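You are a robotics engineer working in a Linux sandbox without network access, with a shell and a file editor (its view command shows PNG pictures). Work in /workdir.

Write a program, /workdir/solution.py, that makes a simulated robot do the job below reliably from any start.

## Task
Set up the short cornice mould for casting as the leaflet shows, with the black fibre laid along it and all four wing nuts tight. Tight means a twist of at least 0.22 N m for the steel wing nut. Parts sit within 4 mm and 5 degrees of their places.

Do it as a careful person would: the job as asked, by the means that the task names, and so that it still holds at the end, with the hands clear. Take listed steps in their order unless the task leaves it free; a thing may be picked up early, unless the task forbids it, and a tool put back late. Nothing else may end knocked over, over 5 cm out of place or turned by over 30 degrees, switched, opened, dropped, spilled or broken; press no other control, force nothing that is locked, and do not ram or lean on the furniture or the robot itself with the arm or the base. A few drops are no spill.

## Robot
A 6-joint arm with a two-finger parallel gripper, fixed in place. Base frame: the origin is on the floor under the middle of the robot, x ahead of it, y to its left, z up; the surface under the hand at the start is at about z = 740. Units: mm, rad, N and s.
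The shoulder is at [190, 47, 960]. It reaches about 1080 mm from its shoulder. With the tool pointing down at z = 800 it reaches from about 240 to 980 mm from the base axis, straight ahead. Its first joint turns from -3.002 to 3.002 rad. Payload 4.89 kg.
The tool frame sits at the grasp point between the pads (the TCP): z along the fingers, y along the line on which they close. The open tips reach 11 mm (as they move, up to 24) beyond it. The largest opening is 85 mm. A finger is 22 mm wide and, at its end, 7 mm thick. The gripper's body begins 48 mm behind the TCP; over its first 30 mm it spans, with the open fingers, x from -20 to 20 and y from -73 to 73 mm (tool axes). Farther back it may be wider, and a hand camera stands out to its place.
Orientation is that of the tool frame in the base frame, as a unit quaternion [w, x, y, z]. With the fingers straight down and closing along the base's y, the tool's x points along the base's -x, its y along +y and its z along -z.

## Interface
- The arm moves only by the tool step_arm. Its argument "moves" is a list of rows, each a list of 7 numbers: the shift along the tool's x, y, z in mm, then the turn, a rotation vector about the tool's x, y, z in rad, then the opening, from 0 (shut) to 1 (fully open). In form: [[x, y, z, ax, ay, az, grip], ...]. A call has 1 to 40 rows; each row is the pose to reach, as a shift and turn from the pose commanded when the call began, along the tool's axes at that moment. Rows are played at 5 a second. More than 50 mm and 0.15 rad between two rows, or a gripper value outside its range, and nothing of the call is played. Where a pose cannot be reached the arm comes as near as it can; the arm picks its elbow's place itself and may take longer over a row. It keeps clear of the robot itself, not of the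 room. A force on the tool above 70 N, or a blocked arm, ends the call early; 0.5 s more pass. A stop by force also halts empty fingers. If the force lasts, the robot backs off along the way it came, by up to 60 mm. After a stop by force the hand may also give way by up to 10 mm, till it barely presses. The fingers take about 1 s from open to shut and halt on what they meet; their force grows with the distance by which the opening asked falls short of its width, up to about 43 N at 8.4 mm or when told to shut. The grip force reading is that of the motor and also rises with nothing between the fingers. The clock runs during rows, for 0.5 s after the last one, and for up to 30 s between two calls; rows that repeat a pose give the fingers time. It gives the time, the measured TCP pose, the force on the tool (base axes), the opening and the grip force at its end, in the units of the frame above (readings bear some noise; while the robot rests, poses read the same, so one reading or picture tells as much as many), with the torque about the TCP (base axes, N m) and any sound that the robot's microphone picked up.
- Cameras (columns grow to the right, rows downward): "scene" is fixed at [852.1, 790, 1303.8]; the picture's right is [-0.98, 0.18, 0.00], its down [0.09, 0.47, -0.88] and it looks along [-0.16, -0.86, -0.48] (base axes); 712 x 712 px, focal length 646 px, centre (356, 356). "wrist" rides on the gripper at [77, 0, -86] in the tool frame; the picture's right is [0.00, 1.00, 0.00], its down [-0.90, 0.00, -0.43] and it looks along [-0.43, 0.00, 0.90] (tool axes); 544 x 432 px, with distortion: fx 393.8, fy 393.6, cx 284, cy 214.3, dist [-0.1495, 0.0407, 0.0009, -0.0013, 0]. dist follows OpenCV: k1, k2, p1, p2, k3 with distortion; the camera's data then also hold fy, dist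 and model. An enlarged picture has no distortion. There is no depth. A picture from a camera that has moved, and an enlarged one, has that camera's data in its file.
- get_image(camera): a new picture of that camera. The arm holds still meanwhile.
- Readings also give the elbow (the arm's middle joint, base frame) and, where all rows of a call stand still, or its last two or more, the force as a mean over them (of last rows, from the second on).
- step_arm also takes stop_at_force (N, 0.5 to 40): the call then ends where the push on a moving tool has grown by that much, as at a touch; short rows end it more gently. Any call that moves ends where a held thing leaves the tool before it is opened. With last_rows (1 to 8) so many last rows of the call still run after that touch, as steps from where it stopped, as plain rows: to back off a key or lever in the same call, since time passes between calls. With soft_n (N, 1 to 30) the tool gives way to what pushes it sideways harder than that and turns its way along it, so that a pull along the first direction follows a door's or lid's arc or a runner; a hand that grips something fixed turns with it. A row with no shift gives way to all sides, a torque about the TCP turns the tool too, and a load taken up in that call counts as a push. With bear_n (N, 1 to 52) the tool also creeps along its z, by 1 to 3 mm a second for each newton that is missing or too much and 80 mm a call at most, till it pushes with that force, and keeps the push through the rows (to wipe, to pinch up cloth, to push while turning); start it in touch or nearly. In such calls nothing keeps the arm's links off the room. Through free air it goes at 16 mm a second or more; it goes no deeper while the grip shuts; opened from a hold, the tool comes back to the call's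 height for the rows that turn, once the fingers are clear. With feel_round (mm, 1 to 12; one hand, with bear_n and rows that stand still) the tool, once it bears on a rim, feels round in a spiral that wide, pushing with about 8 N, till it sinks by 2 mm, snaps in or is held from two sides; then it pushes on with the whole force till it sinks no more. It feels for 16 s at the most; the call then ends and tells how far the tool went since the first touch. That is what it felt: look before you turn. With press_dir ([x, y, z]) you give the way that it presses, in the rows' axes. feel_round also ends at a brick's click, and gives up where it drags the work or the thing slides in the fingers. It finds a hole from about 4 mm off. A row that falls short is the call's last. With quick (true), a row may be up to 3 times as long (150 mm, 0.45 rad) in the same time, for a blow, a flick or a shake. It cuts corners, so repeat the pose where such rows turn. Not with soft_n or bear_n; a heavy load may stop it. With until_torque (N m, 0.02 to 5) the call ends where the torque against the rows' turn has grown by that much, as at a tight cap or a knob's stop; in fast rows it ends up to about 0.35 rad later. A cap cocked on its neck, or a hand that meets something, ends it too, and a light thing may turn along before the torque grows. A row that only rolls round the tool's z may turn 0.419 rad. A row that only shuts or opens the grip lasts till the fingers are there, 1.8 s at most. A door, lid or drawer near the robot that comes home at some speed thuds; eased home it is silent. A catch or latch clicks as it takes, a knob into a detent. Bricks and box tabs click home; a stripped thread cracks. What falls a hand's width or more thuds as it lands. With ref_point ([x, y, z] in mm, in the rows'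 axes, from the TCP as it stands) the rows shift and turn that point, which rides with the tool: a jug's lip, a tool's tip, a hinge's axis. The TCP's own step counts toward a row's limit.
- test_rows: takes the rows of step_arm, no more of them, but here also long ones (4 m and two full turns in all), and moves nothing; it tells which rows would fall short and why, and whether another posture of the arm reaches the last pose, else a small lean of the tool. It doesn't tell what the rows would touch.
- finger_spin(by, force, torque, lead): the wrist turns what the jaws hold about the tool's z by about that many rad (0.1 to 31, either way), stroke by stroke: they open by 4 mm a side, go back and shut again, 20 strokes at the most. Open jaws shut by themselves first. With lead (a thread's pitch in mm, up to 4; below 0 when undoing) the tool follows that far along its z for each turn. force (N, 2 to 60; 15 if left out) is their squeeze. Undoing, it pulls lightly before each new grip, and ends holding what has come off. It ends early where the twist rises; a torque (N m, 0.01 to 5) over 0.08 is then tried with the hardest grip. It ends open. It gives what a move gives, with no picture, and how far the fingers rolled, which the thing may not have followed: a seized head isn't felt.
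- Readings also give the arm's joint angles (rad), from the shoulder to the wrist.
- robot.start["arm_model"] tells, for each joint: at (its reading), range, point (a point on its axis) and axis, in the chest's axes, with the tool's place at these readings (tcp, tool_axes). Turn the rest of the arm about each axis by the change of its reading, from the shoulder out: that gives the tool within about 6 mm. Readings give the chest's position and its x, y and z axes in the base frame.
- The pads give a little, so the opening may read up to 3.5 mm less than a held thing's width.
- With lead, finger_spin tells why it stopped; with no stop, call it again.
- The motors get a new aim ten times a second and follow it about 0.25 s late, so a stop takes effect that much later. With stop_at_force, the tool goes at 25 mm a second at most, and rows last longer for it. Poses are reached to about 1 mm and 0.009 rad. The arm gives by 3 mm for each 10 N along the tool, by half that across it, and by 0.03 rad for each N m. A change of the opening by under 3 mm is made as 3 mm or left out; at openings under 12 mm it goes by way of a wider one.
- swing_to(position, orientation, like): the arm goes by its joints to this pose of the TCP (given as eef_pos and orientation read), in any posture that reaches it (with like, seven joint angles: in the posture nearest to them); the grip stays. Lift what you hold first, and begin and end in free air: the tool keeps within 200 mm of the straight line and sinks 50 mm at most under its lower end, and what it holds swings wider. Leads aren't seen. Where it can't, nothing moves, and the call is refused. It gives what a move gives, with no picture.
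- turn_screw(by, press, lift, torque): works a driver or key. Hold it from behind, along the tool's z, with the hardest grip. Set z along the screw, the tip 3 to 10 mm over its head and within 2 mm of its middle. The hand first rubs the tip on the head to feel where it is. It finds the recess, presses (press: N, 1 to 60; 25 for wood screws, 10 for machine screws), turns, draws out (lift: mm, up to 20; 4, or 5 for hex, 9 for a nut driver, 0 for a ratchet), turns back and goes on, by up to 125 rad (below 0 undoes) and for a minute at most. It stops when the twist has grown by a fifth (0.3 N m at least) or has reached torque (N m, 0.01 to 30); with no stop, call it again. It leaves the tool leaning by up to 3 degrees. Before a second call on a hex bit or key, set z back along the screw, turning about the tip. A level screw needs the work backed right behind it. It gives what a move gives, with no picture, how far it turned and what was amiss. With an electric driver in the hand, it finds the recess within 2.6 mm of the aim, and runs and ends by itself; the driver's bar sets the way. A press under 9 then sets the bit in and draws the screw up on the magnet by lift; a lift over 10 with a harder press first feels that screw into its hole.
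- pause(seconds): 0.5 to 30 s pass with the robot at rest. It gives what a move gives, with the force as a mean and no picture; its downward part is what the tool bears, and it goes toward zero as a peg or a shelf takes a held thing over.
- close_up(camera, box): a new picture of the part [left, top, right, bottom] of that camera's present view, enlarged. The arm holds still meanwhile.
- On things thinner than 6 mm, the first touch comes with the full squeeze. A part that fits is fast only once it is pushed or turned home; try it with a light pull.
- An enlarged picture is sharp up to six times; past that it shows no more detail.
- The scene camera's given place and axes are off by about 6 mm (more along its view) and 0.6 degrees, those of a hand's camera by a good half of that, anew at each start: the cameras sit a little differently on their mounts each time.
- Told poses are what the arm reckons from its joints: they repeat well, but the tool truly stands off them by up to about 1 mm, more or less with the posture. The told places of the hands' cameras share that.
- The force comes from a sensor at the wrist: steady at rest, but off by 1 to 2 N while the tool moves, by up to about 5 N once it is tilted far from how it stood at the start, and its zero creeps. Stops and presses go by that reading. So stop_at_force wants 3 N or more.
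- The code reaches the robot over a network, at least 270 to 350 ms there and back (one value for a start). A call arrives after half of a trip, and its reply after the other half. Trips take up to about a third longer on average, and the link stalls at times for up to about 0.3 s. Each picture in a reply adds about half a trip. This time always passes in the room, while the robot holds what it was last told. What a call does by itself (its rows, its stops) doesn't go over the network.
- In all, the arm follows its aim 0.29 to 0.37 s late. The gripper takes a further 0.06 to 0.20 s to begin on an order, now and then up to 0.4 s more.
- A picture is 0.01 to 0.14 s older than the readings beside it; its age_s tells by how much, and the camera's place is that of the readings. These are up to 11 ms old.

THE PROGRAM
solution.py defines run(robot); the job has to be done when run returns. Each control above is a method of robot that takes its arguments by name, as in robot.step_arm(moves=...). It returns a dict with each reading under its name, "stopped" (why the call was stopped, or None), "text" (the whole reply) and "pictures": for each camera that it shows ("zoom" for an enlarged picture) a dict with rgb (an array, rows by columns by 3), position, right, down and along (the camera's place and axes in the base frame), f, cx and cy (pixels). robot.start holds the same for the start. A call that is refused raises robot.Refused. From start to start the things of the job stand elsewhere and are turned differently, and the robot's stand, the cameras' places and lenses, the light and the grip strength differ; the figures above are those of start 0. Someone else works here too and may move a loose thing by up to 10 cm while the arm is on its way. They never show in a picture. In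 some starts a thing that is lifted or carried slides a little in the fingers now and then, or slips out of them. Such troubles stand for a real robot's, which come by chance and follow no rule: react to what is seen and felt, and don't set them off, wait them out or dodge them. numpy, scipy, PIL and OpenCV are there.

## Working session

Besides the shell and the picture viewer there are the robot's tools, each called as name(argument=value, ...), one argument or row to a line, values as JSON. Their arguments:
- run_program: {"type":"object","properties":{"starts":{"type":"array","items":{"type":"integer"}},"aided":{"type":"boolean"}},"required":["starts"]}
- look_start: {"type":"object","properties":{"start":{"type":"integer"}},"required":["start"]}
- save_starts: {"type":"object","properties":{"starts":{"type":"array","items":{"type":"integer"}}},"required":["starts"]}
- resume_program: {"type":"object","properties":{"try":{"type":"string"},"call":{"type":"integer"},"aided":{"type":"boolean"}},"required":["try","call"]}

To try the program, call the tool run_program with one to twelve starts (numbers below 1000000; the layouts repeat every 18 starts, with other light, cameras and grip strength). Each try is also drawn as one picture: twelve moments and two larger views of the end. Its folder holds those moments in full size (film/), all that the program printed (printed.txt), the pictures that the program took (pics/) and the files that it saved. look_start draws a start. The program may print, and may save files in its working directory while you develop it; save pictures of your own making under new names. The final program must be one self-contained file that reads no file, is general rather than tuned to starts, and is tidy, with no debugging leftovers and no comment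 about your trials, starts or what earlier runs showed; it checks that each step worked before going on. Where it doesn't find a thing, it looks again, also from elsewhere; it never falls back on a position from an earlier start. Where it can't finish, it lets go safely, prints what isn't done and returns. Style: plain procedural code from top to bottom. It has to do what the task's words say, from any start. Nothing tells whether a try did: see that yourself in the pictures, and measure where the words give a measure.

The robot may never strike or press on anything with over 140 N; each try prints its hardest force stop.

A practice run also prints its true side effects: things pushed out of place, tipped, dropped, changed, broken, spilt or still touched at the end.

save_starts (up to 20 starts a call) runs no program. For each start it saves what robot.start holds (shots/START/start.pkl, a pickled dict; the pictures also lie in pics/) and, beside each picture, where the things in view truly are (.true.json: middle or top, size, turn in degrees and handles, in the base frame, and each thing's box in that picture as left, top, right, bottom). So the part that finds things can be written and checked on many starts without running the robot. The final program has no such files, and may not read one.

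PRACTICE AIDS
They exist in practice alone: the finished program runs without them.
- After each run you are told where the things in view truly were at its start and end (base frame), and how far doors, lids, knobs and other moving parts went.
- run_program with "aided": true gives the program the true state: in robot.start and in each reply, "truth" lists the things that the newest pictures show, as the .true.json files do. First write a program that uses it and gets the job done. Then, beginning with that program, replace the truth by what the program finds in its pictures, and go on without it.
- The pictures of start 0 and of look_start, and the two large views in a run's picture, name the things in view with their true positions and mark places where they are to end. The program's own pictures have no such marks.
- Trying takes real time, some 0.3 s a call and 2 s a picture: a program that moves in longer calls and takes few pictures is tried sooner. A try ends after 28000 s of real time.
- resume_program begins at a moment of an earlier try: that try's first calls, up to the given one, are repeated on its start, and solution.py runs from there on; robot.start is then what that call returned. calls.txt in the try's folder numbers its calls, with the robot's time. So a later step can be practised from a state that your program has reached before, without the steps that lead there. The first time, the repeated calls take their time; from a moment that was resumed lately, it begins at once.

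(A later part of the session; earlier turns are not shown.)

run_program(
  starts=[0,22,98,170,11,126],
)

```text
start 0: the program ran to its end; ended at 363 s after 192 calls; force stops 0; side effects: none; picture: runs/053_start0/film.png
truly, at the start (base frame, mm): green side rule middle [578.0, -10.0, 767.0], turned 46.0 degrees; red end stop middle [740.0, 8.0, 764.0], turned -44.0 degrees; pine lath middle [534.0, -322.0, 750.0], turned -48.0 degrees; blue bridge middle [937.0, -19.0, 755.0], turned -145.0 degrees; green side rule middle [612.0, -62.0, 767.0], turned -136.0 degrees; red end stop middle [773.0, 132.0, 764.0], turned 50.0 degrees; pine lath middle [474.0, -331.0, 750.0], turned -42.0 degrees; blue bridge middle [987.0, 34.0, 755.0], turned -132.0 degrees; fibre wad middle [862.0, 157.0, 749.0], turned 118.0 degrees; fibre wad middle [972.0, 219.0, 749.0], turned 163.0 degrees; fibre wad middle [1112.0, -5.0, 749.0], turned 122.0 degrees; brass pin middle [549.0, -464.0, 763.0], turned 54.0 degrees; brass pin middle [681.0, -515.0, 763.0], turned -123.0 degrees; brass pin middle [422.0, -153.0, 763.0], turned -71.0 degrees; brass pin middle [746.0, -354.0, 763.0], turned 59.0 degrees; steel wing nut middle [359.0, -333.0, 748.0], turned 60.0 degrees
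truly, at the end (base frame, mm): green side rule middle [578.0, -10.0, 767.0], turned 46.0 degrees; red end stop middle [740.0, 8.0, 764.0], turned -44.0 degrees; pine lath middle [534.0, -322.0, 750.0], turned -48.0 degrees; blue bridge middle [937.0, -19.0, 755.0], turned -145.0 degrees; green side rule middle [612.0, -62.0, 767.0], turned -136.0 degrees; red end stop middle [773.0, 132.0, 764.0], turned 50.0 degrees; pine lath middle [474.0, -331.0, 750.0], turned -42.0 degrees; blue bridge middle [987.0, 34.0, 755.0], turned -132.0 degrees; fibre wad middle [862.0, 157.0, 749.0], turned 118.0 degrees; fibre wad middle [972.0, 219.0, 749.0], turned 163.0 degrees; fibre wad middle [1140.0, -6.0, 749.0], turned 166.0 degrees; brass pin middle [549.0, -464.0, 763.0], turned 54.0 degrees; brass pin middle [681.0, -515.0, 763.0], turned -123.0 degrees; brass pin middle [422.0, -153.0, 763.0], turned -71.0 degrees; brass pin middle [746.0, -354.0, 763.0], turned 59.0 degrees; steel wing nut middle [359.0, -333.0, 748.0], turned 60.0 degrees
LOST wad 27.3 [-382.1  149.2   56.4]
{'full': 'oc', 'light': 'op', 'lightlow': 'o', 'fulllow': 'o', 'noplan': 'xxxxxxxxxxxxxxxxxxxxxx'}

start 22: the program ran to its end; ended at 1067 s after 626 calls; force stops 0; side effects: none; picture: runs/053_start22/film.png
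truly, at the start (base frame, mm): green side rule middle [531.0, -63.0, 767.0], turned 46.0 degrees; red end stop middle [768.0, 52.0, 764.0], turned -179.0 degrees; pine lath middle [453.0, -375.0, 750.0], turned -45.0 degrees; blue bridge middle [868.0, -75.0, 755.0], turned -131.0 degrees; green side rule middle [552.0, -167.0, 767.0], turned -135.0 degrees; red end stop middle [825.0, -97.0, 764.0], turned -141.0 degrees; pine lath middle [396.0, -397.0, 750.0], turned -45.0 degrees; blue bridge middle [919.0, -29.0, 755.0], turned -136.0 degrees; fibre wad middle [934.0, 97.0, 749.0], turned -78.0 degrees; fibre wad middle [733.0, 161.0, 749.0], turned 74.0 degrees; fibre wad middle [1068.0, -37.0, 749.0], turned 91.0 degrees; brass pin middle [414.0, -475.0, 763.0], turned -154.0 degrees; brass pin middle [615.0, -624.0, 763.0], turned 73.0 degrees; brass pin middle [562.0, -668.0, 763.0], turned -156.0 degrees; brass pin middle [256.0, -453.0, 763.0], turned -9.0 degrees; steel wing nut middle [683.0, -483.0, 748.0], turned 73.0 degrees
truly, at the end (base frame, mm): green side rule middle [531.0, -63.0, 767.0], turned 46.0 degrees; red end stop middle [768.0, 52.0, 764.0], turned -179.0 degrees; pine lath middle [453.0, -375.0, 750.0], turned -45.0 degrees; blue bridge middle [868.0, -75.0, 755.0], turned -131.0 degrees; green side rule middle [552.0, -167.0, 767.0], turned -135.0 degrees; red end stop middle [825.0, -97.0, 764.0], turned -141.0 degrees; pine lath middle [396.0, -397.0, 750.0], turned -45.0 degrees; blue bridge middle [919.0, -29.0, 755.0], turned -136.0 degrees; fibre wad middle [934.0, 97.0, 749.0], turned -78.0 degrees; fibre wad middle [733.0, 161.0, 749.0], turned 74.0 degrees; fibre wad middle [178.0, -545.0, 749.0], turned 113.0 degrees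; brass pin middle [615.0, -624.0, 763.0], turned 73.0 degrees; brass pin middle [562.0, -668.0, 763.0], turned -156.0 degrees; brass pin middle [256.0, -453.0, 763.0], turned -9.0 degrees; steel wing nut middle [683.0, -483.0, 748.0], turned 73.0 degrees; steel wing nut middle [351.0, -580.0, 748.0], turned -80.0 degrees
LOST wad 27.1 [-430.7  142.4   69. ]
LOST wad 26.5 [-437.8  142.6   68.3]
LOST wad 43.9 [-462.2  169.6   15.2]
LOST wad 26.9 [-383.2   94.5  144.1]
LOST wad 27.6 [-428.9  141.2   67. ]
{'full': 'oopoco', 'light': 'ooopooo', 'lightlow': 'ooopooo', 'fulllow': 'ooooopo'}

start 98: the program ran to its end; ended at 1752 s after 791 calls; force stops 0; side effects: none; picture: runs/053_start98/film.png
truly, at the start (base frame, mm): green side rule middle [502.0, -153.0, 767.0], turned 46.0 degrees; red end stop middle [726.0, 21.0, 764.0], turned 124.0 degrees; pine lath middle [430.0, -437.0, 750.0], turned -42.0 degrees; blue bridge middle [801.0, -88.0, 755.0], turned -143.0 degrees; green side rule middle [592.0, -195.0, 767.0], turned -136.0 degrees; red end stop middle [804.0, 192.0, 764.0], turned -46.0 degrees; pine lath middle [417.0, -481.0, 750.0], turned -45.0 degrees; blue bridge middle [861.0, 60.0, 755.0], turned -40.0 degrees; fibre wad middle [856.0, 158.0, 749.0], turned -154.0 degrees; fibre wad middle [1045.0, -167.0, 749.0], turned -108.0 degrees; fibre wad middle [1077.0, -42.0, 749.0], turned -53.0 degrees; brass pin middle [426.0, -552.0, 763.0], turned 9.0 degrees; brass pin middle [505.0, -738.0, 770.0], turned -81.0 degrees; brass pin middle [696.0, -518.0, 763.0], turned 171.0 degrees; brass pin middle [352.0, -564.0, 763.0], turned 62.0 degrees; steel wing nut middle [319.0, -613.0, 748.0], turned 3.0 degrees
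truly, at the end (base frame, mm): green side rule middle [502.0, -153.0, 767.0], turned 46.0 degrees; red end stop middle [726.0, 21.0, 764.0], turned 124.0 degrees; pine lath middle [430.0, -437.0, 750.0], turned -42.0 degrees; blue bridge middle [801.0, -88.0, 755.0], turned -143.0 degrees; green side rule middle [592.0, -195.0, 767.0], turned -136.0 degrees; red end stop middle [804.0, 192.0, 764.0], turned -46.0 degrees; pine lath middle [417.0, -481.0, 750.0], turned -45.0 degrees; blue bridge middle [861.0, 60.0, 755.0], turned -40.0 degrees; fibre wad middle [856.0, 158.0, 749.0], turned -154.0 degrees; fibre wad middle [345.0, -729.0, 749.0], turned 154.0 degrees; fibre wad middle [1100.0, -117.0, 758.0], turned 17.0 degrees; brass pin middle [426.0, -552.0, 763.0], turned 9.0 degrees; brass pin middle [505.0, -738.0, 770.0], turned -81.0 degrees; brass pin middle [696.0, -518.0, 763.0], turned 171.0 degrees; brass pin middle [352.0, -564.0, 763.0], turned 62.0 degrees; steel wing nut middle [319.0, -613.0, 748.0], turned 3.0 degrees
LOST wad 27.2 [-452.    74.8  116.1]
LOST wad 58.0 [395.1 165.6 212.2]
LOST wad 58.8 [602.1  72.1  67.5]
LOST wad 63.1 [-363.9  155.4  156.3]
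{'full': 'cpo', 'lightlow': 'ooo', 'light': 'p'}

start 170: the program ran to its end; ended at 1560 s after 804 calls; force stops 1, the hardest at 70 N; side effects: none; picture: runs/053_start170/film.png
truly, at the start (base frame, mm): green side rule middle [502.0, -153.0, 767.0], turned 46.0 degrees; red end stop middle [726.0, 21.0, 764.0], turned 124.0 degrees; pine lath middle [430.0, -437.0, 750.0], turned -42.0 degrees; blue bridge middle [801.0, -88.0, 755.0], turned -143.0 degrees; green side rule middle [592.0, -195.0, 767.0], turned -136.0 degrees; red end stop middle [805.0, 192.0, 764.0], turned -46.0 degrees; pine lath middle [417.0, -481.0, 750.0], turned -45.0 degrees; blue bridge middle [861.0, 60.0, 755.0], turned -40.0 degrees; fibre wad middle [856.0, 158.0, 749.0], turned -154.0 degrees; fibre wad middle [1045.0, -167.0, 749.0], turned -108.0 degrees; fibre wad middle [1077.0, -42.0, 749.0], turned -53.0 degrees; brass pin middle [426.0, -552.0, 763.0], turned 9.0 degrees; brass pin middle [505.0, -738.0, 770.0], turned -81.0 degrees; brass pin middle [696.0, -519.0, 763.0], turned 171.0 degrees; brass pin middle [352.0, -564.0, 763.0], turned 62.0 degrees; steel wing nut middle [319.0, -613.0, 748.0], turned 3.0 degrees
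truly, at the end (base frame, mm): green side rule middle [502.0, -153.0, 767.0], turned 46.0 degrees; red end stop middle [726.0, 21.0, 764.0], turned 124.0 degrees; pine lath middle [430.0, -437.0, 750.0], turned -42.0 degrees; blue bridge middle [801.0, -88.0, 755.0], turned -143.0 degrees; green side rule middle [592.0, -195.0, 767.0], turned -136.0 degrees; red end stop middle [805.0, 192.0, 764.0], turned -46.0 degrees; pine lath middle [417.0, -481.0, 750.0], turned -45.0 degrees; blue bridge middle [861.0, 60.0, 755.0], turned -40.0 degrees; fibre wad middle [856.0, 158.0, 749.0], turned -154.0 degrees; fibre wad middle [1044.0, -168.0, 749.0], turned -105.0 degrees; fibre wad middle [180.0, -605.0, 749.0], turned 152.0 degrees; brass pin middle [426.0, -552.0, 763.0], turned 9.0 degrees; brass pin middle [505.0, -738.0, 770.0], turned -81.0 degrees; brass pin middle [696.0, -519.0, 763.0], turned 171.0 degrees; brass pin middle [352.0, -564.0, 763.0], turned 62.0 degrees; steel wing nut middle [315.0, -610.0, 747.0], turned 7.0 degrees
LOST wad 26.9 [-479.   101.2   68.2]
LOST wad 27.7 [-419.3   31.7  164.5]
LOST wad 40.9 [-369.3  174.4   67.2]
{'full': 'pppop', 'light': 'opoop', 'lightlow': 'oooooo', 'fulllow': 'oocooo'}

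start 11: the program ran to its end; ended at 974 s after 604 calls; force stops 0; side effects: cast wad2 is still touched; picture: runs/053_start11/film.png
truly, at the start (base frame, mm): green side rule middle [335.0, 453.0, 767.0], turned 136.0 degrees; red end stop middle [189.0, 657.0, 764.0], turned -80.0 degrees; pine lath middle [670.0, 407.0, 750.0], turned 44.0 degrees; blue bridge middle [409.0, 833.0, 755.0], turned 122.0 degrees; green side rule middle [408.0, 461.0, 767.0], turned -46.0 degrees; red end stop middle [173.0, 882.0, 764.0], turned -153.0 degrees; pine lath middle [681.0, 351.0, 750.0], turned 43.0 degrees; blue bridge middle [363.0, 877.0, 755.0], turned -41.0 degrees; fibre wad middle [134.0, 752.0, 749.0], turned 160.0 degrees; fibre wad middle [25.0, 823.0, 749.0], turned 150.0 degrees; fibre wad middle [285.0, 966.0, 749.0], turned 165.0 degrees; brass pin middle [728.0, 549.0, 763.0], turned -172.0 degrees; brass pin middle [722.0, 603.0, 763.0], turned 55.0 degrees; brass pin middle [634.0, 226.0, 763.0], turned 60.0 degrees; brass pin middle [707.0, 320.0, 763.0], turned -112.0 degrees; steel wing nut middle [696.0, 244.0, 748.0], turned -94.0 degrees
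truly, at the end (base frame, mm): green side rule middle [335.0, 453.0, 767.0], turned 136.0 degrees; red end stop middle [189.0, 657.0, 764.0], turned -80.0 degrees; pine lath middle [670.0, 407.0, 750.0], turned 44.0 degrees; blue bridge middle [409.0, 833.0, 755.0], turned 122.0 degrees; green side rule middle [408.0, 461.0, 767.0], turned -46.0 degrees; red end stop middle [173.0, 882.0, 764.0], turned -153.0 degrees; pine lath middle [681.0, 351.0, 750.0], turned 43.0 degrees; blue bridge middle [363.0, 877.0, 755.0], turned -41.0 degrees; fibre wad middle [134.0, 752.0, 749.0], turned 160.0 degrees; fibre wad middle [25.0, 823.0, 749.0], turned 150.0 degrees; fibre wad middle [282.0, 957.0, 821.0], turned 164.0 degrees; brass pin middle [728.0, 549.0, 763.0], turned -172.0 degrees; brass pin middle [722.0, 603.0, 763.0], turned 55.0 degrees; brass pin middle [634.0, 226.0, 763.0], turned 60.0 degrees; brass pin middle [707.0, 320.0, 763.0], turned -112.0 degrees; steel wing nut middle [696.0, 244.0, 748.0], turned -94.0 degrees

{'full': 'ooooo', 'light': 'ooooooo', 'lightlow': 'ooooooo', 'fulllow': 'ooooooo'}

start 126: the program ran to its end; ended at 129 s after 61 calls; force stops 0; side effects: none; picture: runs/053_start126/film.png
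truly, at the start (base frame, mm): green side rule middle [578.0, -10.0, 767.0], turned 46.0 degrees; red end stop middle [740.0, 8.0, 764.0], turned -44.0 degrees; pine lath middle [534.0, -322.0, 750.0], turned -48.0 degrees; blue bridge middle [937.0, -19.0, 755.0], turned -145.0 degrees; green side rule middle [612.0, -62.0, 767.0], turned -136.0 degrees; red end stop middle [773.0, 132.0, 764.0], turned 50.0 degrees; pine lath middle [474.0, -331.0, 750.0], turned -42.0 degrees; blue bridge middle [987.0, 34.0, 755.0], turned -132.0 degrees; fibre wad middle [862.0, 157.0, 749.0], turned 118.0 degrees; fibre wad middle [972.0, 219.0, 749.0], turned 163.0 degrees; fibre wad middle [1112.0, -5.0, 749.0], turned 122.0 degrees; brass pin middle [549.0, -464.0, 763.0], turned 54.0 degrees; brass pin middle [681.0, -515.0, 763.0], turned -123.0 degrees; brass pin middle [422.0, -153.0, 763.0], turned -71.0 degrees; brass pin middle [746.0, -354.0, 763.0], turned 59.0 degrees; steel wing nut middle [359.0, -333.0, 748.0], turned 60.0 degrees
truly, at the end (base frame, mm): green side rule middle [578.0, -10.0, 767.0], turned 46.0 degrees; red end stop middle [740.0, 8.0, 764.0], turned -44.0 degrees; pine lath middle [534.0, -322.0, 750.0], turned -48.0 degrees; blue bridge middle [937.0, -19.0, 755.0], turned -145.0 degrees; green side rule middle [612.0, -62.0, 767.0], turned -136.0 degrees; red end stop middle [773.0, 132.0, 764.0], turned 50.0 degrees; pine lath middle [474.0, -331.0, 750.0], turned -42.0 degrees; blue bridge middle [987.0, 34.0, 755.0], turned -132.0 degrees; fibre wad middle [862.0, 157.0, 749.0], turned 118.0 degrees; fibre wad middle [972.0, 219.0, 749.0], turned 163.0 degrees; fibre wad middle [1176.0, 15.0, 749.0], turned 119.0 degrees; brass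 pin middle [549.0, -464.0, 763.0], turned 54.0 degrees; brass pin middle [681.0, -515.0, 763.0], turned -123.0 degrees; brass pin middle [422.0, -153.0, 763.0], turned -71.0 degrees; brass pin middle [746.0, -354.0, 763.0], turned 59.0 degrees; steel wing nut middle [359.0, -333.0, 748.0], turned 60.0 degrees

{'noplan': 'xxxxxxxxxxxxxxxxxxxxxxxxxxx'}
```

```bash
cd /workdir && ls && wc -l src/*.py
```

```text
__pycache__
ba.py
ba0.pkl
cfg.json
d0.pkl
data
dev.py
ed.py
ev.sh
fin.sh
final_044.py
keep_029.py
lg.sh
lib.py
lint.py
m1.pkl
m1.py
m2.py
mk.sh
pics
rect.py
runs
sheet.py
shots
solution.py
src
src_029
src_031
src_035
src_036
src_041
src_044
start0
t1.py
t10.py
t11.py
t12.py
t13.py
t14.py
t15.py
t16.py
t17.py
t18.py
t19.py
t2.py
t20.py
t21.py
t22.py
t23.py
t24.py
t25.py
t26.py
t27.py
t28.py
t29.py
t3.py
t30.py
t31.py
t32.py
t33.py
t34.py
t35.py
t36.py
t37.py
t38.py
t39.py
t4.py
t40.py
t41.py
t42.py
t43.py
t44.py
t46.py
t47.py
t48.py
t5.py
t6.py
t7.py
t8.py
t9.py
v
v1.py
v2.py
x1.py
x10.py
x11.py
x2.py
x20.py
x21.py
x22.py
x23.py
x3.py
x4.py
x5.py
x6.py
x7.py
x8.py
x9.py
x_common.py
x_dev.py
x_probe.py
x_valley.py
x_wad.py
x_wad2.py
    76 src/a_geometry.py
   118 src/b_shapes.py
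   167 src/c_fit.py
   207 src/d_arm.py
   473 src/e_find.py
   180 src/f_move.py
   341 src/g_plan.py
   265 src/h_look.py
   324 src/i_handle.py
   163 src/j_nut.py
    90 src/k_run.py
  2404 total
```

```bash
cd /workdir && cat src/g_plan.py
```

```text
# ---------------------------------------------------------------- planning grasps
# A grasp is the tool's pose in the frame of the thing that it holds.

# How far a thing is guided by its seat, and how much of that it may slide down by itself.
ENTRY = {"rule": STUD_TOP, "stop": RULE_TOP, "wad": 0, "lath": 12, "bridge": 12, "pin": 32, "nut": 0}
SLIDE = {"rule": 14, "stop": 16, "wad": 4, "lath": 4, "bridge": 4, "pin": 8, "nut": 0}
PITCHES = (0, -10, 10, -20, 20, -30, 30, -40, 40, -45, 45, -50, 50)
LEANS = (0, -8, 8, -17, 17, -28, 28, -38, 38)
FETCH = 10
# A bar's width, its lower and upper face, the heights and spots at which it is pinched, and the cost of a spot.
BARS = {"rule": (30, 0, 42, (19, 25), (0, -15, 15, -30, 30), 0.1),
        "stop": (12, 0, 48, (29, 35), (0, -12, 12, -24, 24), 0.05),
        "lath": (14, 0, 20, (4, 9), range(-160, 161, 20), 0.025),
        "bridge": (18, 16, 30, (13.5, 19), range(-75, 76, 15), 0.05)}


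def hold(cost, base, width, pitches=PITCHES, leans=(0,), rough=False):
    """Where a thing can be pinched: base is the frame of the finger tips' lowest point.

    A hold that costs FETCH or more only serves to get the thing to a better spot or pose.
    In a rough one the thing may turn as the fingers shut.
    """
    return SimpleNamespace(cost=cost, base=base, width=width, pitches=pitches, leans=leans, rough=rough)


def bar_holds(thing):
    width, low, high, levels, spots, rate = BARS[thing.kind]
    holds = [hold(abs(x) * rate + abs(z - levels[0]) / 4, shift(x, 0, z), width, leans=LEANS) for z in levels for x in spots]
    for quarter in range(4) if thing.odd else ():
        across, deep = (high - low, width) if quarter % 2 else (width, high - low)
        top = shift(0, 0, (low + high) / 2) @ spin(EX, quarter * np.pi / 2) @ shift(0, 0, deep / 2)
        holds += [hold(FETCH + abs(x) * rate + 40 / bite, shift(x, 0, 0) @ top @ shift(0, 0, -bite), across,
                       leans=LEANS[:5])
                  for x in spots for bite in min(deep - 1.5, 23) * np.array([1, 0.75, 0.45])
                  if (thing.pose @ top)[2, 2] > -0.3]
    return holds


def stands_up(thing):
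    return thing.pose[2, 2] > 0.97


def nut_holds(thing):
    """Across the tips of the wings."""
    if stands_up(thing):
        return [hold(0, shift(0, 0, 7) @ spin(EZ, np.pi / 2), 41, (0,))]
    if abs(thing.pose[2, 0]) > 0.45:
        return []
    bottom = carry(thing.pose, skin("nut"))[:, 2].min() - 0.8
    level = frame(np.r_[carry(thing.pose, WING_TIPS.mean(0))[:2], bottom]) @ spin(EZ, heading(thing.pose[:3, 0]) + np.pi / 2)
    return [hold(abs(x) / 10 + up / 3, inverse(thing.pose) @ level @ shift(x, 0, tips_gap(thing) + up), 41)
            for x in (0, -4.5, 4.5, -8.5, 8.5) for up in (0, 2.5, 6, 10)]


def tips_gap(thing):
    """How far the finger tips stay off the table; they must brush it to get hold of a wing that lies on it."""
    if thing.kind != "nut":
        return 1.2
    low = carry(thing.pose, WING_TIPS)[:, 2].min() - carry(thing.pose, skin("nut"))[:, 2].min()
    return float(np.clip(low - 5, -1.0, 1.2))


def rough_holds(thing):
    """From above, for a small thing that lies anyhow. The farther it must turn between the pads, the worse.

    A wad is squeezed out of the pads unless they meet it where it is widest.
    """
    points, holds, soft = carry(thing.pose, skin(thing.kind)), [], thing.kind == "wad"
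    along = heading(thing.pose[:3, 2 if thing.kind == "pin" else 0])
    narrowest = min(np.ptp(points @ turn(EZ * (along + yaw)) @ EY) for yaw in (0, np.pi / 2))
    for yaw in np.arange(12) * np.pi / 12:
        slant = abs(np.sin(2 * yaw)) * (np.ptp(points @ turn(EZ * (along + yaw)) @ EY) - narrowest + 6) / 4
        for aside in (0, -6, 6) + (-12, 12) * soft:
            level = frame(points.mean(0)) @ spin(EZ, along + yaw) @ shift(aside, 0, 0)
            local = carry(inverse(level), points)
            brims = abs(local[[local[:, 1].argmin(), local[:, 1].argmax()], 0])
            cost = FETCH + slant + abs(aside) / 4 + soft * np.maximum(0, brims - 9).sum() / 2
            local = local[abs(local[:, 0]) < 12]
            low, high = local.min(0) - 0.8, local.max(0) + 0.8
            for share in (0.1, 0.35, 0.55):
                base = level @ shift(0, (low[1] + high[1]) / 2, low[2] + share * (high[2] - low[2]))
                holds.append(hold(cost + 6 * share, inverse(thing.pose) @ base, high[1] - low[1], rough=True))
    return holds


def flank_holds(cell, thing):
    """Along the mould, for a small thing that has rolled off the core against a side rule. The pads get part of it."""
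    x, y, z = carry(inverse(cell.bed.pose), middle(thing))
    if abs(x) > 190 or not 35 < abs(y) < STUD_Y - 15 or z > RULE_TOP:
        return []
    points, holds = carry(thing.pose, skin(thing.kind)), []
    edge = cell.bed.pose @ shift(x, np.sign(y) * (STUD_Y - 15), RULE_TOP) @ spin(EZ, np.sign(y) * np.pi / 2)
    for pitch in np.radians([0, 8, 16, 24]):
        for aside in (12.3, 14, 16.5):
            for depth in np.arange(-9, 8) + RULE_TOP - z:
                level = edge @ spin(EY, pitch) @ shift(-aside, 0, -depth)
                local = carry(inverse(level), points)
                caught = local[(abs(local[:, 0]) < 11.8) & (local[:, 2] > -0.8)]
                if len(caught) and np.ptp(caught[:, 1]) > 6:
                    low, high = caught[:, 1].min() - 0.8, caught[:, 1].max() + 0.8
                    base = level @ shift(0, (low + high) / 2, 0)
                    holds.append(hold(FETCH + 6, inverse(thing.pose) @ base, high - low, (0,), rough=True))
    return holds


def holds(cell, thing):
    if thing.kind in BARS:
        return bar_holds(thing)
    rough = rough_holds(thing) + flank_holds(cell, thing)
    if thing.kind == "pin":
        return rough + [hold(0.3 * (low - 34), shift(0, 0, low) @ spin(EZ, yaw), 14, PITCHES + (-62, 62))
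                        for low in (34, 38) for yaw in np.arange(24) * np.pi / 24 + heading(thing.pose[2])]
    return rough + (nut_holds(thing) if thing.kind == "nut" else [hold(0, shift(-9, 0, 2.5), 40)])


def bite(points, width):
    """How deep within the pads' edges a thing's outermost points come, given in the tool's frame."""
    x, y, z = points.T
    depths = np.minimum(11 - abs(x), tip(min(width, 41)) - z)
    return min(depths[side * y > width / 2 - 4].max(initial=-20) for side in SIDES)


def grasps(cell, thing, fetching):
    """All ways to take a thing from above, the best first. A hand that leans across a bar rolls it into its pads."""
    options = []
    for spot in [spot for spot in holds(cell, thing) if fetching or spot.cost < FETCH]:
        for pitch in np.radians(spot.pitches):
            rise = 7 * np.cos(pitch) + 11 * abs(np.sin(pitch))
            pose = spot.base @ shift(0, 0, rise) @ DOWN @ spin(EY, pitch) @ shift(0, 0, 7 - tip(spot.width))
            cost = spot.cost + 2 * abs(pitch)
            if spot.rough or thing.kind == "nut":
                depth = bite(carry(inverse(pose), skin(thing.kind) if spot.rough else WING_TIPS), spot.width)
                cost += 1.5 * max(0, 6 - depth) if thing.kind == "wad" else 10 / depth if depth > 1.2 else np.inf
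            if cost < np.inf and (thing.pose @ pose)[2, 2] < -0.4:
                options += [SimpleNamespace(cost=cost + 1.5 * bool(lean) + 4 * abs(lean), pose=pose @ half, lean=lean,
                                            width=spot.width, rough=spot.rough)
                            for half in (np.eye(4), HALF_TURN) for lean in np.radians(spot.leans)]
    return sorted(options, key=lambda option: option.cost)


HALF_TURN = spin(EZ, np.pi)


def closing_pose(cell, thing, grasp):
    """Where the tool shuts for a grasp, with the finger tips kept off the table."""
    reach = tip(grasp.width) - 8
    tool = thing.pose @ grasp.pose @ shift(0, 0, reach) @ spin(EX, grasp.lean) @ shift(0, 0, -reach)
    pads = solids(tool, hand_boxes(grasp.width + 14 * bool(grasp.lean))[5:])
    return moved(tool, EZ * max(0, cell.table + tips_gap(thing) - lowest(pads)))


def above(cell, tool, height):
    """The tool raised, and drawn toward the robot where its reach calls for that."""
    inward = unit((cell.pivots[0] - tool[:3, 3]) * (1, 1, 0))
    poses = [moved(tool, height * EZ + pull * inward) for pull in (0, 10, 20, 35, 60, 100)]
    return next((pose for pose in poses if solve(cell, pose, 0.7) is not None), poses[-1])


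def approach(cell, thing, tool, opening):
    """The poses by which the tool comes in: above all that stands on the table, then just short of the thing."""
    if thing.kind in BARS and abs(thing.pose[2, 0]) > 0.7:
        return above(cell, tool @ shift(0, 0, -90), 25), tool @ shift(0, 0, -75)
    low = lowest(solids(tool, hand_boxes(opening)[5:]))
    top = carry(thing.pose, corners(SHAPES[thing.kind]["boxes"]))[..., 2].max() - 12 * (thing.kind == "rule")
    near = tool @ shift(0, 0, -(top + 6 - low) / max(-tool[2, 2], 0.5))
    return above(cell, near, max(25, cell.table + CRUISE - top - 6)), near


def pick_cost(cell, thing, tool, width, others):
    """The cost of coming in to a pose, and the best opening for that; None where it can't be done."""
    joints = solve(cell, tool)
    if joints is None or clearance(cell, tool, width + 5, others, joints) < 0.8:
        return None
    hover, near = approach(cell, thing, tool, width)
    if any(solve(cell, pose, 0.3) is None for pose in (hover, near, moved(tool, 15 * EZ))):
        return None
    if clearance(cell, tool, width, slab(cell.table), joints) < tips_gap(thing) - 0.3:
        return None
    own, best = bulk(thing), (0.8, None)
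    for opening in np.minimum(85, width + np.array([20, 16, 12, 9, 7, 5])):
        inner = gap(solids(tool, hand_boxes(opening)), own)
        outer = min(clearance(cell, pose, opening, others, joints) for pose in (tool, blend(tool, near, 0.5), near, hover))
        if min(inner, outer) > best[0]:
            best = min(inner, outer), opening
        if outer > inner:
            break
    return best[1] and (8 / best[0] + 2 * (1 + tool[2, 2]) + 0.02 * abs(joints[5] - cell.joints[5]), best[1])


def place_cost(cell, kind, grasp, width, goal, others):
    """The cost of letting a thing go at a goal, and how far above it; None where it can't be done."""
    tool = goal @ grasp
    joints = solve(cell, tool)
    if joints is None or solve(cell, moved(tool, EZ * (ENTRY[kind] + 50)), 0.7) is None:
        return None
    for slide in np.arange(0, SLIDE[kind] + 1, 2):
        room = min(clearance(cell, moved(tool, EZ * (slide + d)), width + 7, others, joints) for d in (0, 20))
        if room > 1:
            return 1 / room + 0.05 * slide + 0.01 * abs(joints[5]), slide
    return None


def steep_goals(kind, grasp, goals):
    """The goals at which the hand would still point down well enough."""
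    least = 0.05 if kind == "nut" else 0.4
    return [(cost, goal) for cost, goal in goals if goal[2, :3] @ grasp[:3, 2] < -least]


def best_goal(cell, kind, grasp, width, goals, others):
    """Of goals with their costs, the one at which a held thing is best let go: cost, goal, slide."""
    best = None
    for cost, goal in sorted(steep_goals(kind, grasp, goals), key=lambda option: option[0]):
        if best and cost + 0.3 > best[0] and cost > 0:
            break
        result = place_cost(cell, kind, grasp, width, goal, others)
        if result and (best is None or cost + result[0] < best[0]):
            best = cost + result[0], goal, result[1]
    return best


def plan_pick(cell, thing, goals=None, fetching=False):
    """The best way to take a thing so that it can be let go at one of the goals, if there are any."""
    others, best = surroundings(cell, thing, floor=-3), None
    for grasp in grasps(cell, thing, fetching):
        if best and grasp.cost + 1 > best.cost:
            break
        if goals is not None and not steep_goals(thing.kind, grasp.pose, goals):
            continue
        tool = closing_pose(cell, thing, grasp)
        held = grasp.pose if grasp.lean else inverse(thing.pose) @ tool
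        raised = apart(held, grasp.pose)[0]
        taking = raised < 7 and pick_cost(cell, thing, tool, grasp.width, others[:-1])
        if not taking:
            continue
        cost = grasp.cost + taking[0] + 0.2 * raised + 3 * sum(
            distance < 6 and angle < 0.15 for distance, angle in (apart(tool, other) for other in thing.tried))
        if goals and (best is None or cost < best.cost):
            placing = best_goal(cell, thing.kind, held, grasp.width, goals, others)
            cost += placing[0] if placing else np.inf
        if cost < (best.cost if best else np.inf):
            best = SimpleNamespace(cost=cost, thing=thing, grasp=grasp, opening=taking[1])
    return best


def free_spots(cell, thing, ways):
    """The best poses on the table, with their costs, at which a thing rests in one of some ways with room all round.

    The top of a bar is not to face away from the robot, as the hand could not get at it there.
    """
    others = np.concatenate([surroundings(cell, thing)[:-1], solids(cell.bed.pose, box(230, 130, 60)[None])])
    boxes, spots = SHAPES[thing.kind]["boxes"], []
    for way in ways:
        rest = resting(thing.kind, way)[0]
        for spot in chart(cell.bed.pose @ shift(0, -50, -PLATE), (560, 160), 40).points.reshape(-1, 3):
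            outward = (spot - cell.pivots[0]) * (1, 1, 0)
            for yaw in np.arange(12) * np.pi / 6 if 480 < np.linalg.norm(outward) < 800 else ():
                pose = frame(spot) @ spin(EZ, yaw) @ rest
                if thing.kind in BARS and pose[:3, 2] @ unit(outward) > 0.3:
                    continue
                room = gap(solids(pose, boxes), others, 80)
                x, y, z = abs(carry(inverse(cell.bed.pose) @ pose, corners(boxes)) + PLATE * EZ).max((0, 1))
                if room > 25 and x < 590 and y < 235:
                    brink = max(0, z + 40 - min(650 - x, 270 - y))
                    spots.append(((80 - room) / 10 + brink / 25 + np.linalg.norm(spot - thing.pose[:3, 3]) / 300, pose))
    spots = sorted(spots, key=lambda option: option[0])[:60 * len(ways)]
    return [(0.1 + cost - spots[0][0], pose) for cost, pose in spots]


def parking(cell, thing):
    """Lists of free spots for a thing, the most useful first.

    A bar that has fallen over is stood on its end, to be taken by its other faces; a pin on its head is toppled.
    """
    now = frame(axes=thing.pose[:3, :3])
    if thing.kind in BARS:
        choices = [[np.eye(4)], [spin(EY, side * np.pi / 2) for side in SIDES], [spin(EX, k * np.pi / 2) for k in (1, 2, 3)]]
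    elif thing.kind == "pin" and now[2, 2] < -0.5:
        choices = [[spin(axis, side) @ now for axis in (EX, EY) for side in SIDES]]
    else:
        choices = [[np.eye(4)]] if thing.kind == "wad" or now[2, 2] > 0.9 else []
    return (free_spots(cell, thing, ways) for ways in choices + [[now]])


def variants(kind, pose):
    """The poses in which a thing fills the same place, each with no cost."""
    return [(0, pose @ spin(EZ, 2 * np.pi * k / SYMMETRY[kind])) for k in range(SYMMETRY[kind])]


def stands(cell):
    """Poses, with their costs, from which a wing nut that is let go comes to stand on a side rule.

    With the wings across the rule, the fingers can reach down on both sides of it.
    """
    spots = [(0, yaw, abs(yaw)) for yaw in (0, -0.4, 0.4)] + [
        (x, side * np.pi / 2, 1.5) for side in SIDES for x in (0, 141 * side)]
    return [(cost + abs(lean - 0.35) + 2 * (side > 0),
             cell.bed.pose @ shift(x, side * STUD_Y, RULE_TOP + 7.5 * np.sin(lean)) @ spin(EZ, yaw + flip)
             @ spin(EX, lean * (1 if flip else -1)))
            for side in SIDES for x, yaw, cost in spots for flip in (0, np.pi) for lean in np.radians([5, 17, 28])]


# ---------------------------------------------------------------- the mould

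CORE_TOP = 31.5


def mould():
    """The places in the leaflet's order. Each names the places that it rests on, and where along it."""
    def place(name, kind, pose, *rests):
        return SimpleNamespace(name=name, kind=kind, pose=pose, rests=rests, thing=None, done=False)

    across = spin(EZ, np.pi / 2)
    hands, depths = {-1: "left", 1: "right"}, {-1: "near", 1: "far"}
    rules = {b: place(f"{depths[b]} side rule", "rule", shift(0, b * STUD_Y, 0) @ spin(EZ, np.pi * (b > 0)))
             for b in (1, -1)}
    nuts = [place(f"{depths[b]} {hands[a]} wing nut", "nut", shift(a * STUD_X, b * STUD_Y, RULE_TOP))
            for b in (1, -1) for a in SIDES]
    stops = {a: place(f"{hands[a]} end stop", "stop", shift(a * GROOVE_X, 0, 0) @ across,
                      *[(rules[b], b * 63) for b in SIDES]) for a in SIDES}
    wads = [place(f"{name} fibre wad", "wad", shift(x, 0, CORE_TOP))
            for name, x in (("left", -100), ("middle", 0), ("right", 100))]
    laths = [place(f"{depths[b]} lath", "lath", shift(0, b * NOTCH_Y, NOTCH_Z),
                   *[(stops[a], a * GROOVE_X) for a in SIDES]) for b in (1, -1)]
    bridges = {a: place(f"{hands[a]} bridge", "bridge", shift(a * PEG_X, 0, RULE_TOP) @ across,
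                        *[(rules[b], b * STUD_Y) for b in SIDES]) for a in SIDES}
    pins = [place(f"{depths[b]} {hands[a]} pin", "pin", shift(a * PEG_X, b * PIN_Y, RULE_TOP + BRIDGE_TOP - 32),
                  (bridges[a], 0)) for a in SIDES for b in (1, -1)]
    return [*rules.values(), *nuts, *stops.values(), *wads, *laths, *bridges.values(), *pins]


def seat(cell, place):
    """Where a place really is: it goes with the things that it rests on."""
    drawn = cell.bed.pose @ place.pose
    if not place.rests:
        return drawn
    ends = carry(drawn, [x * EX for _, x in place.rests])
    real = np.array([carry(under.thing.pose @ inverse(cell.bed.pose @ under.pose), end)
                     for (under, _), end in zip(place.rests, ends)])
    yaw = wrap(heading(real[-1] - real[0]) - heading(ends[-1] - ends[0]))
    return frame(drawn[:3, 3] + (real - ends).mean(0) * (1, 1, 0), turn(EZ * yaw) @ drawn[:3, :3])
```

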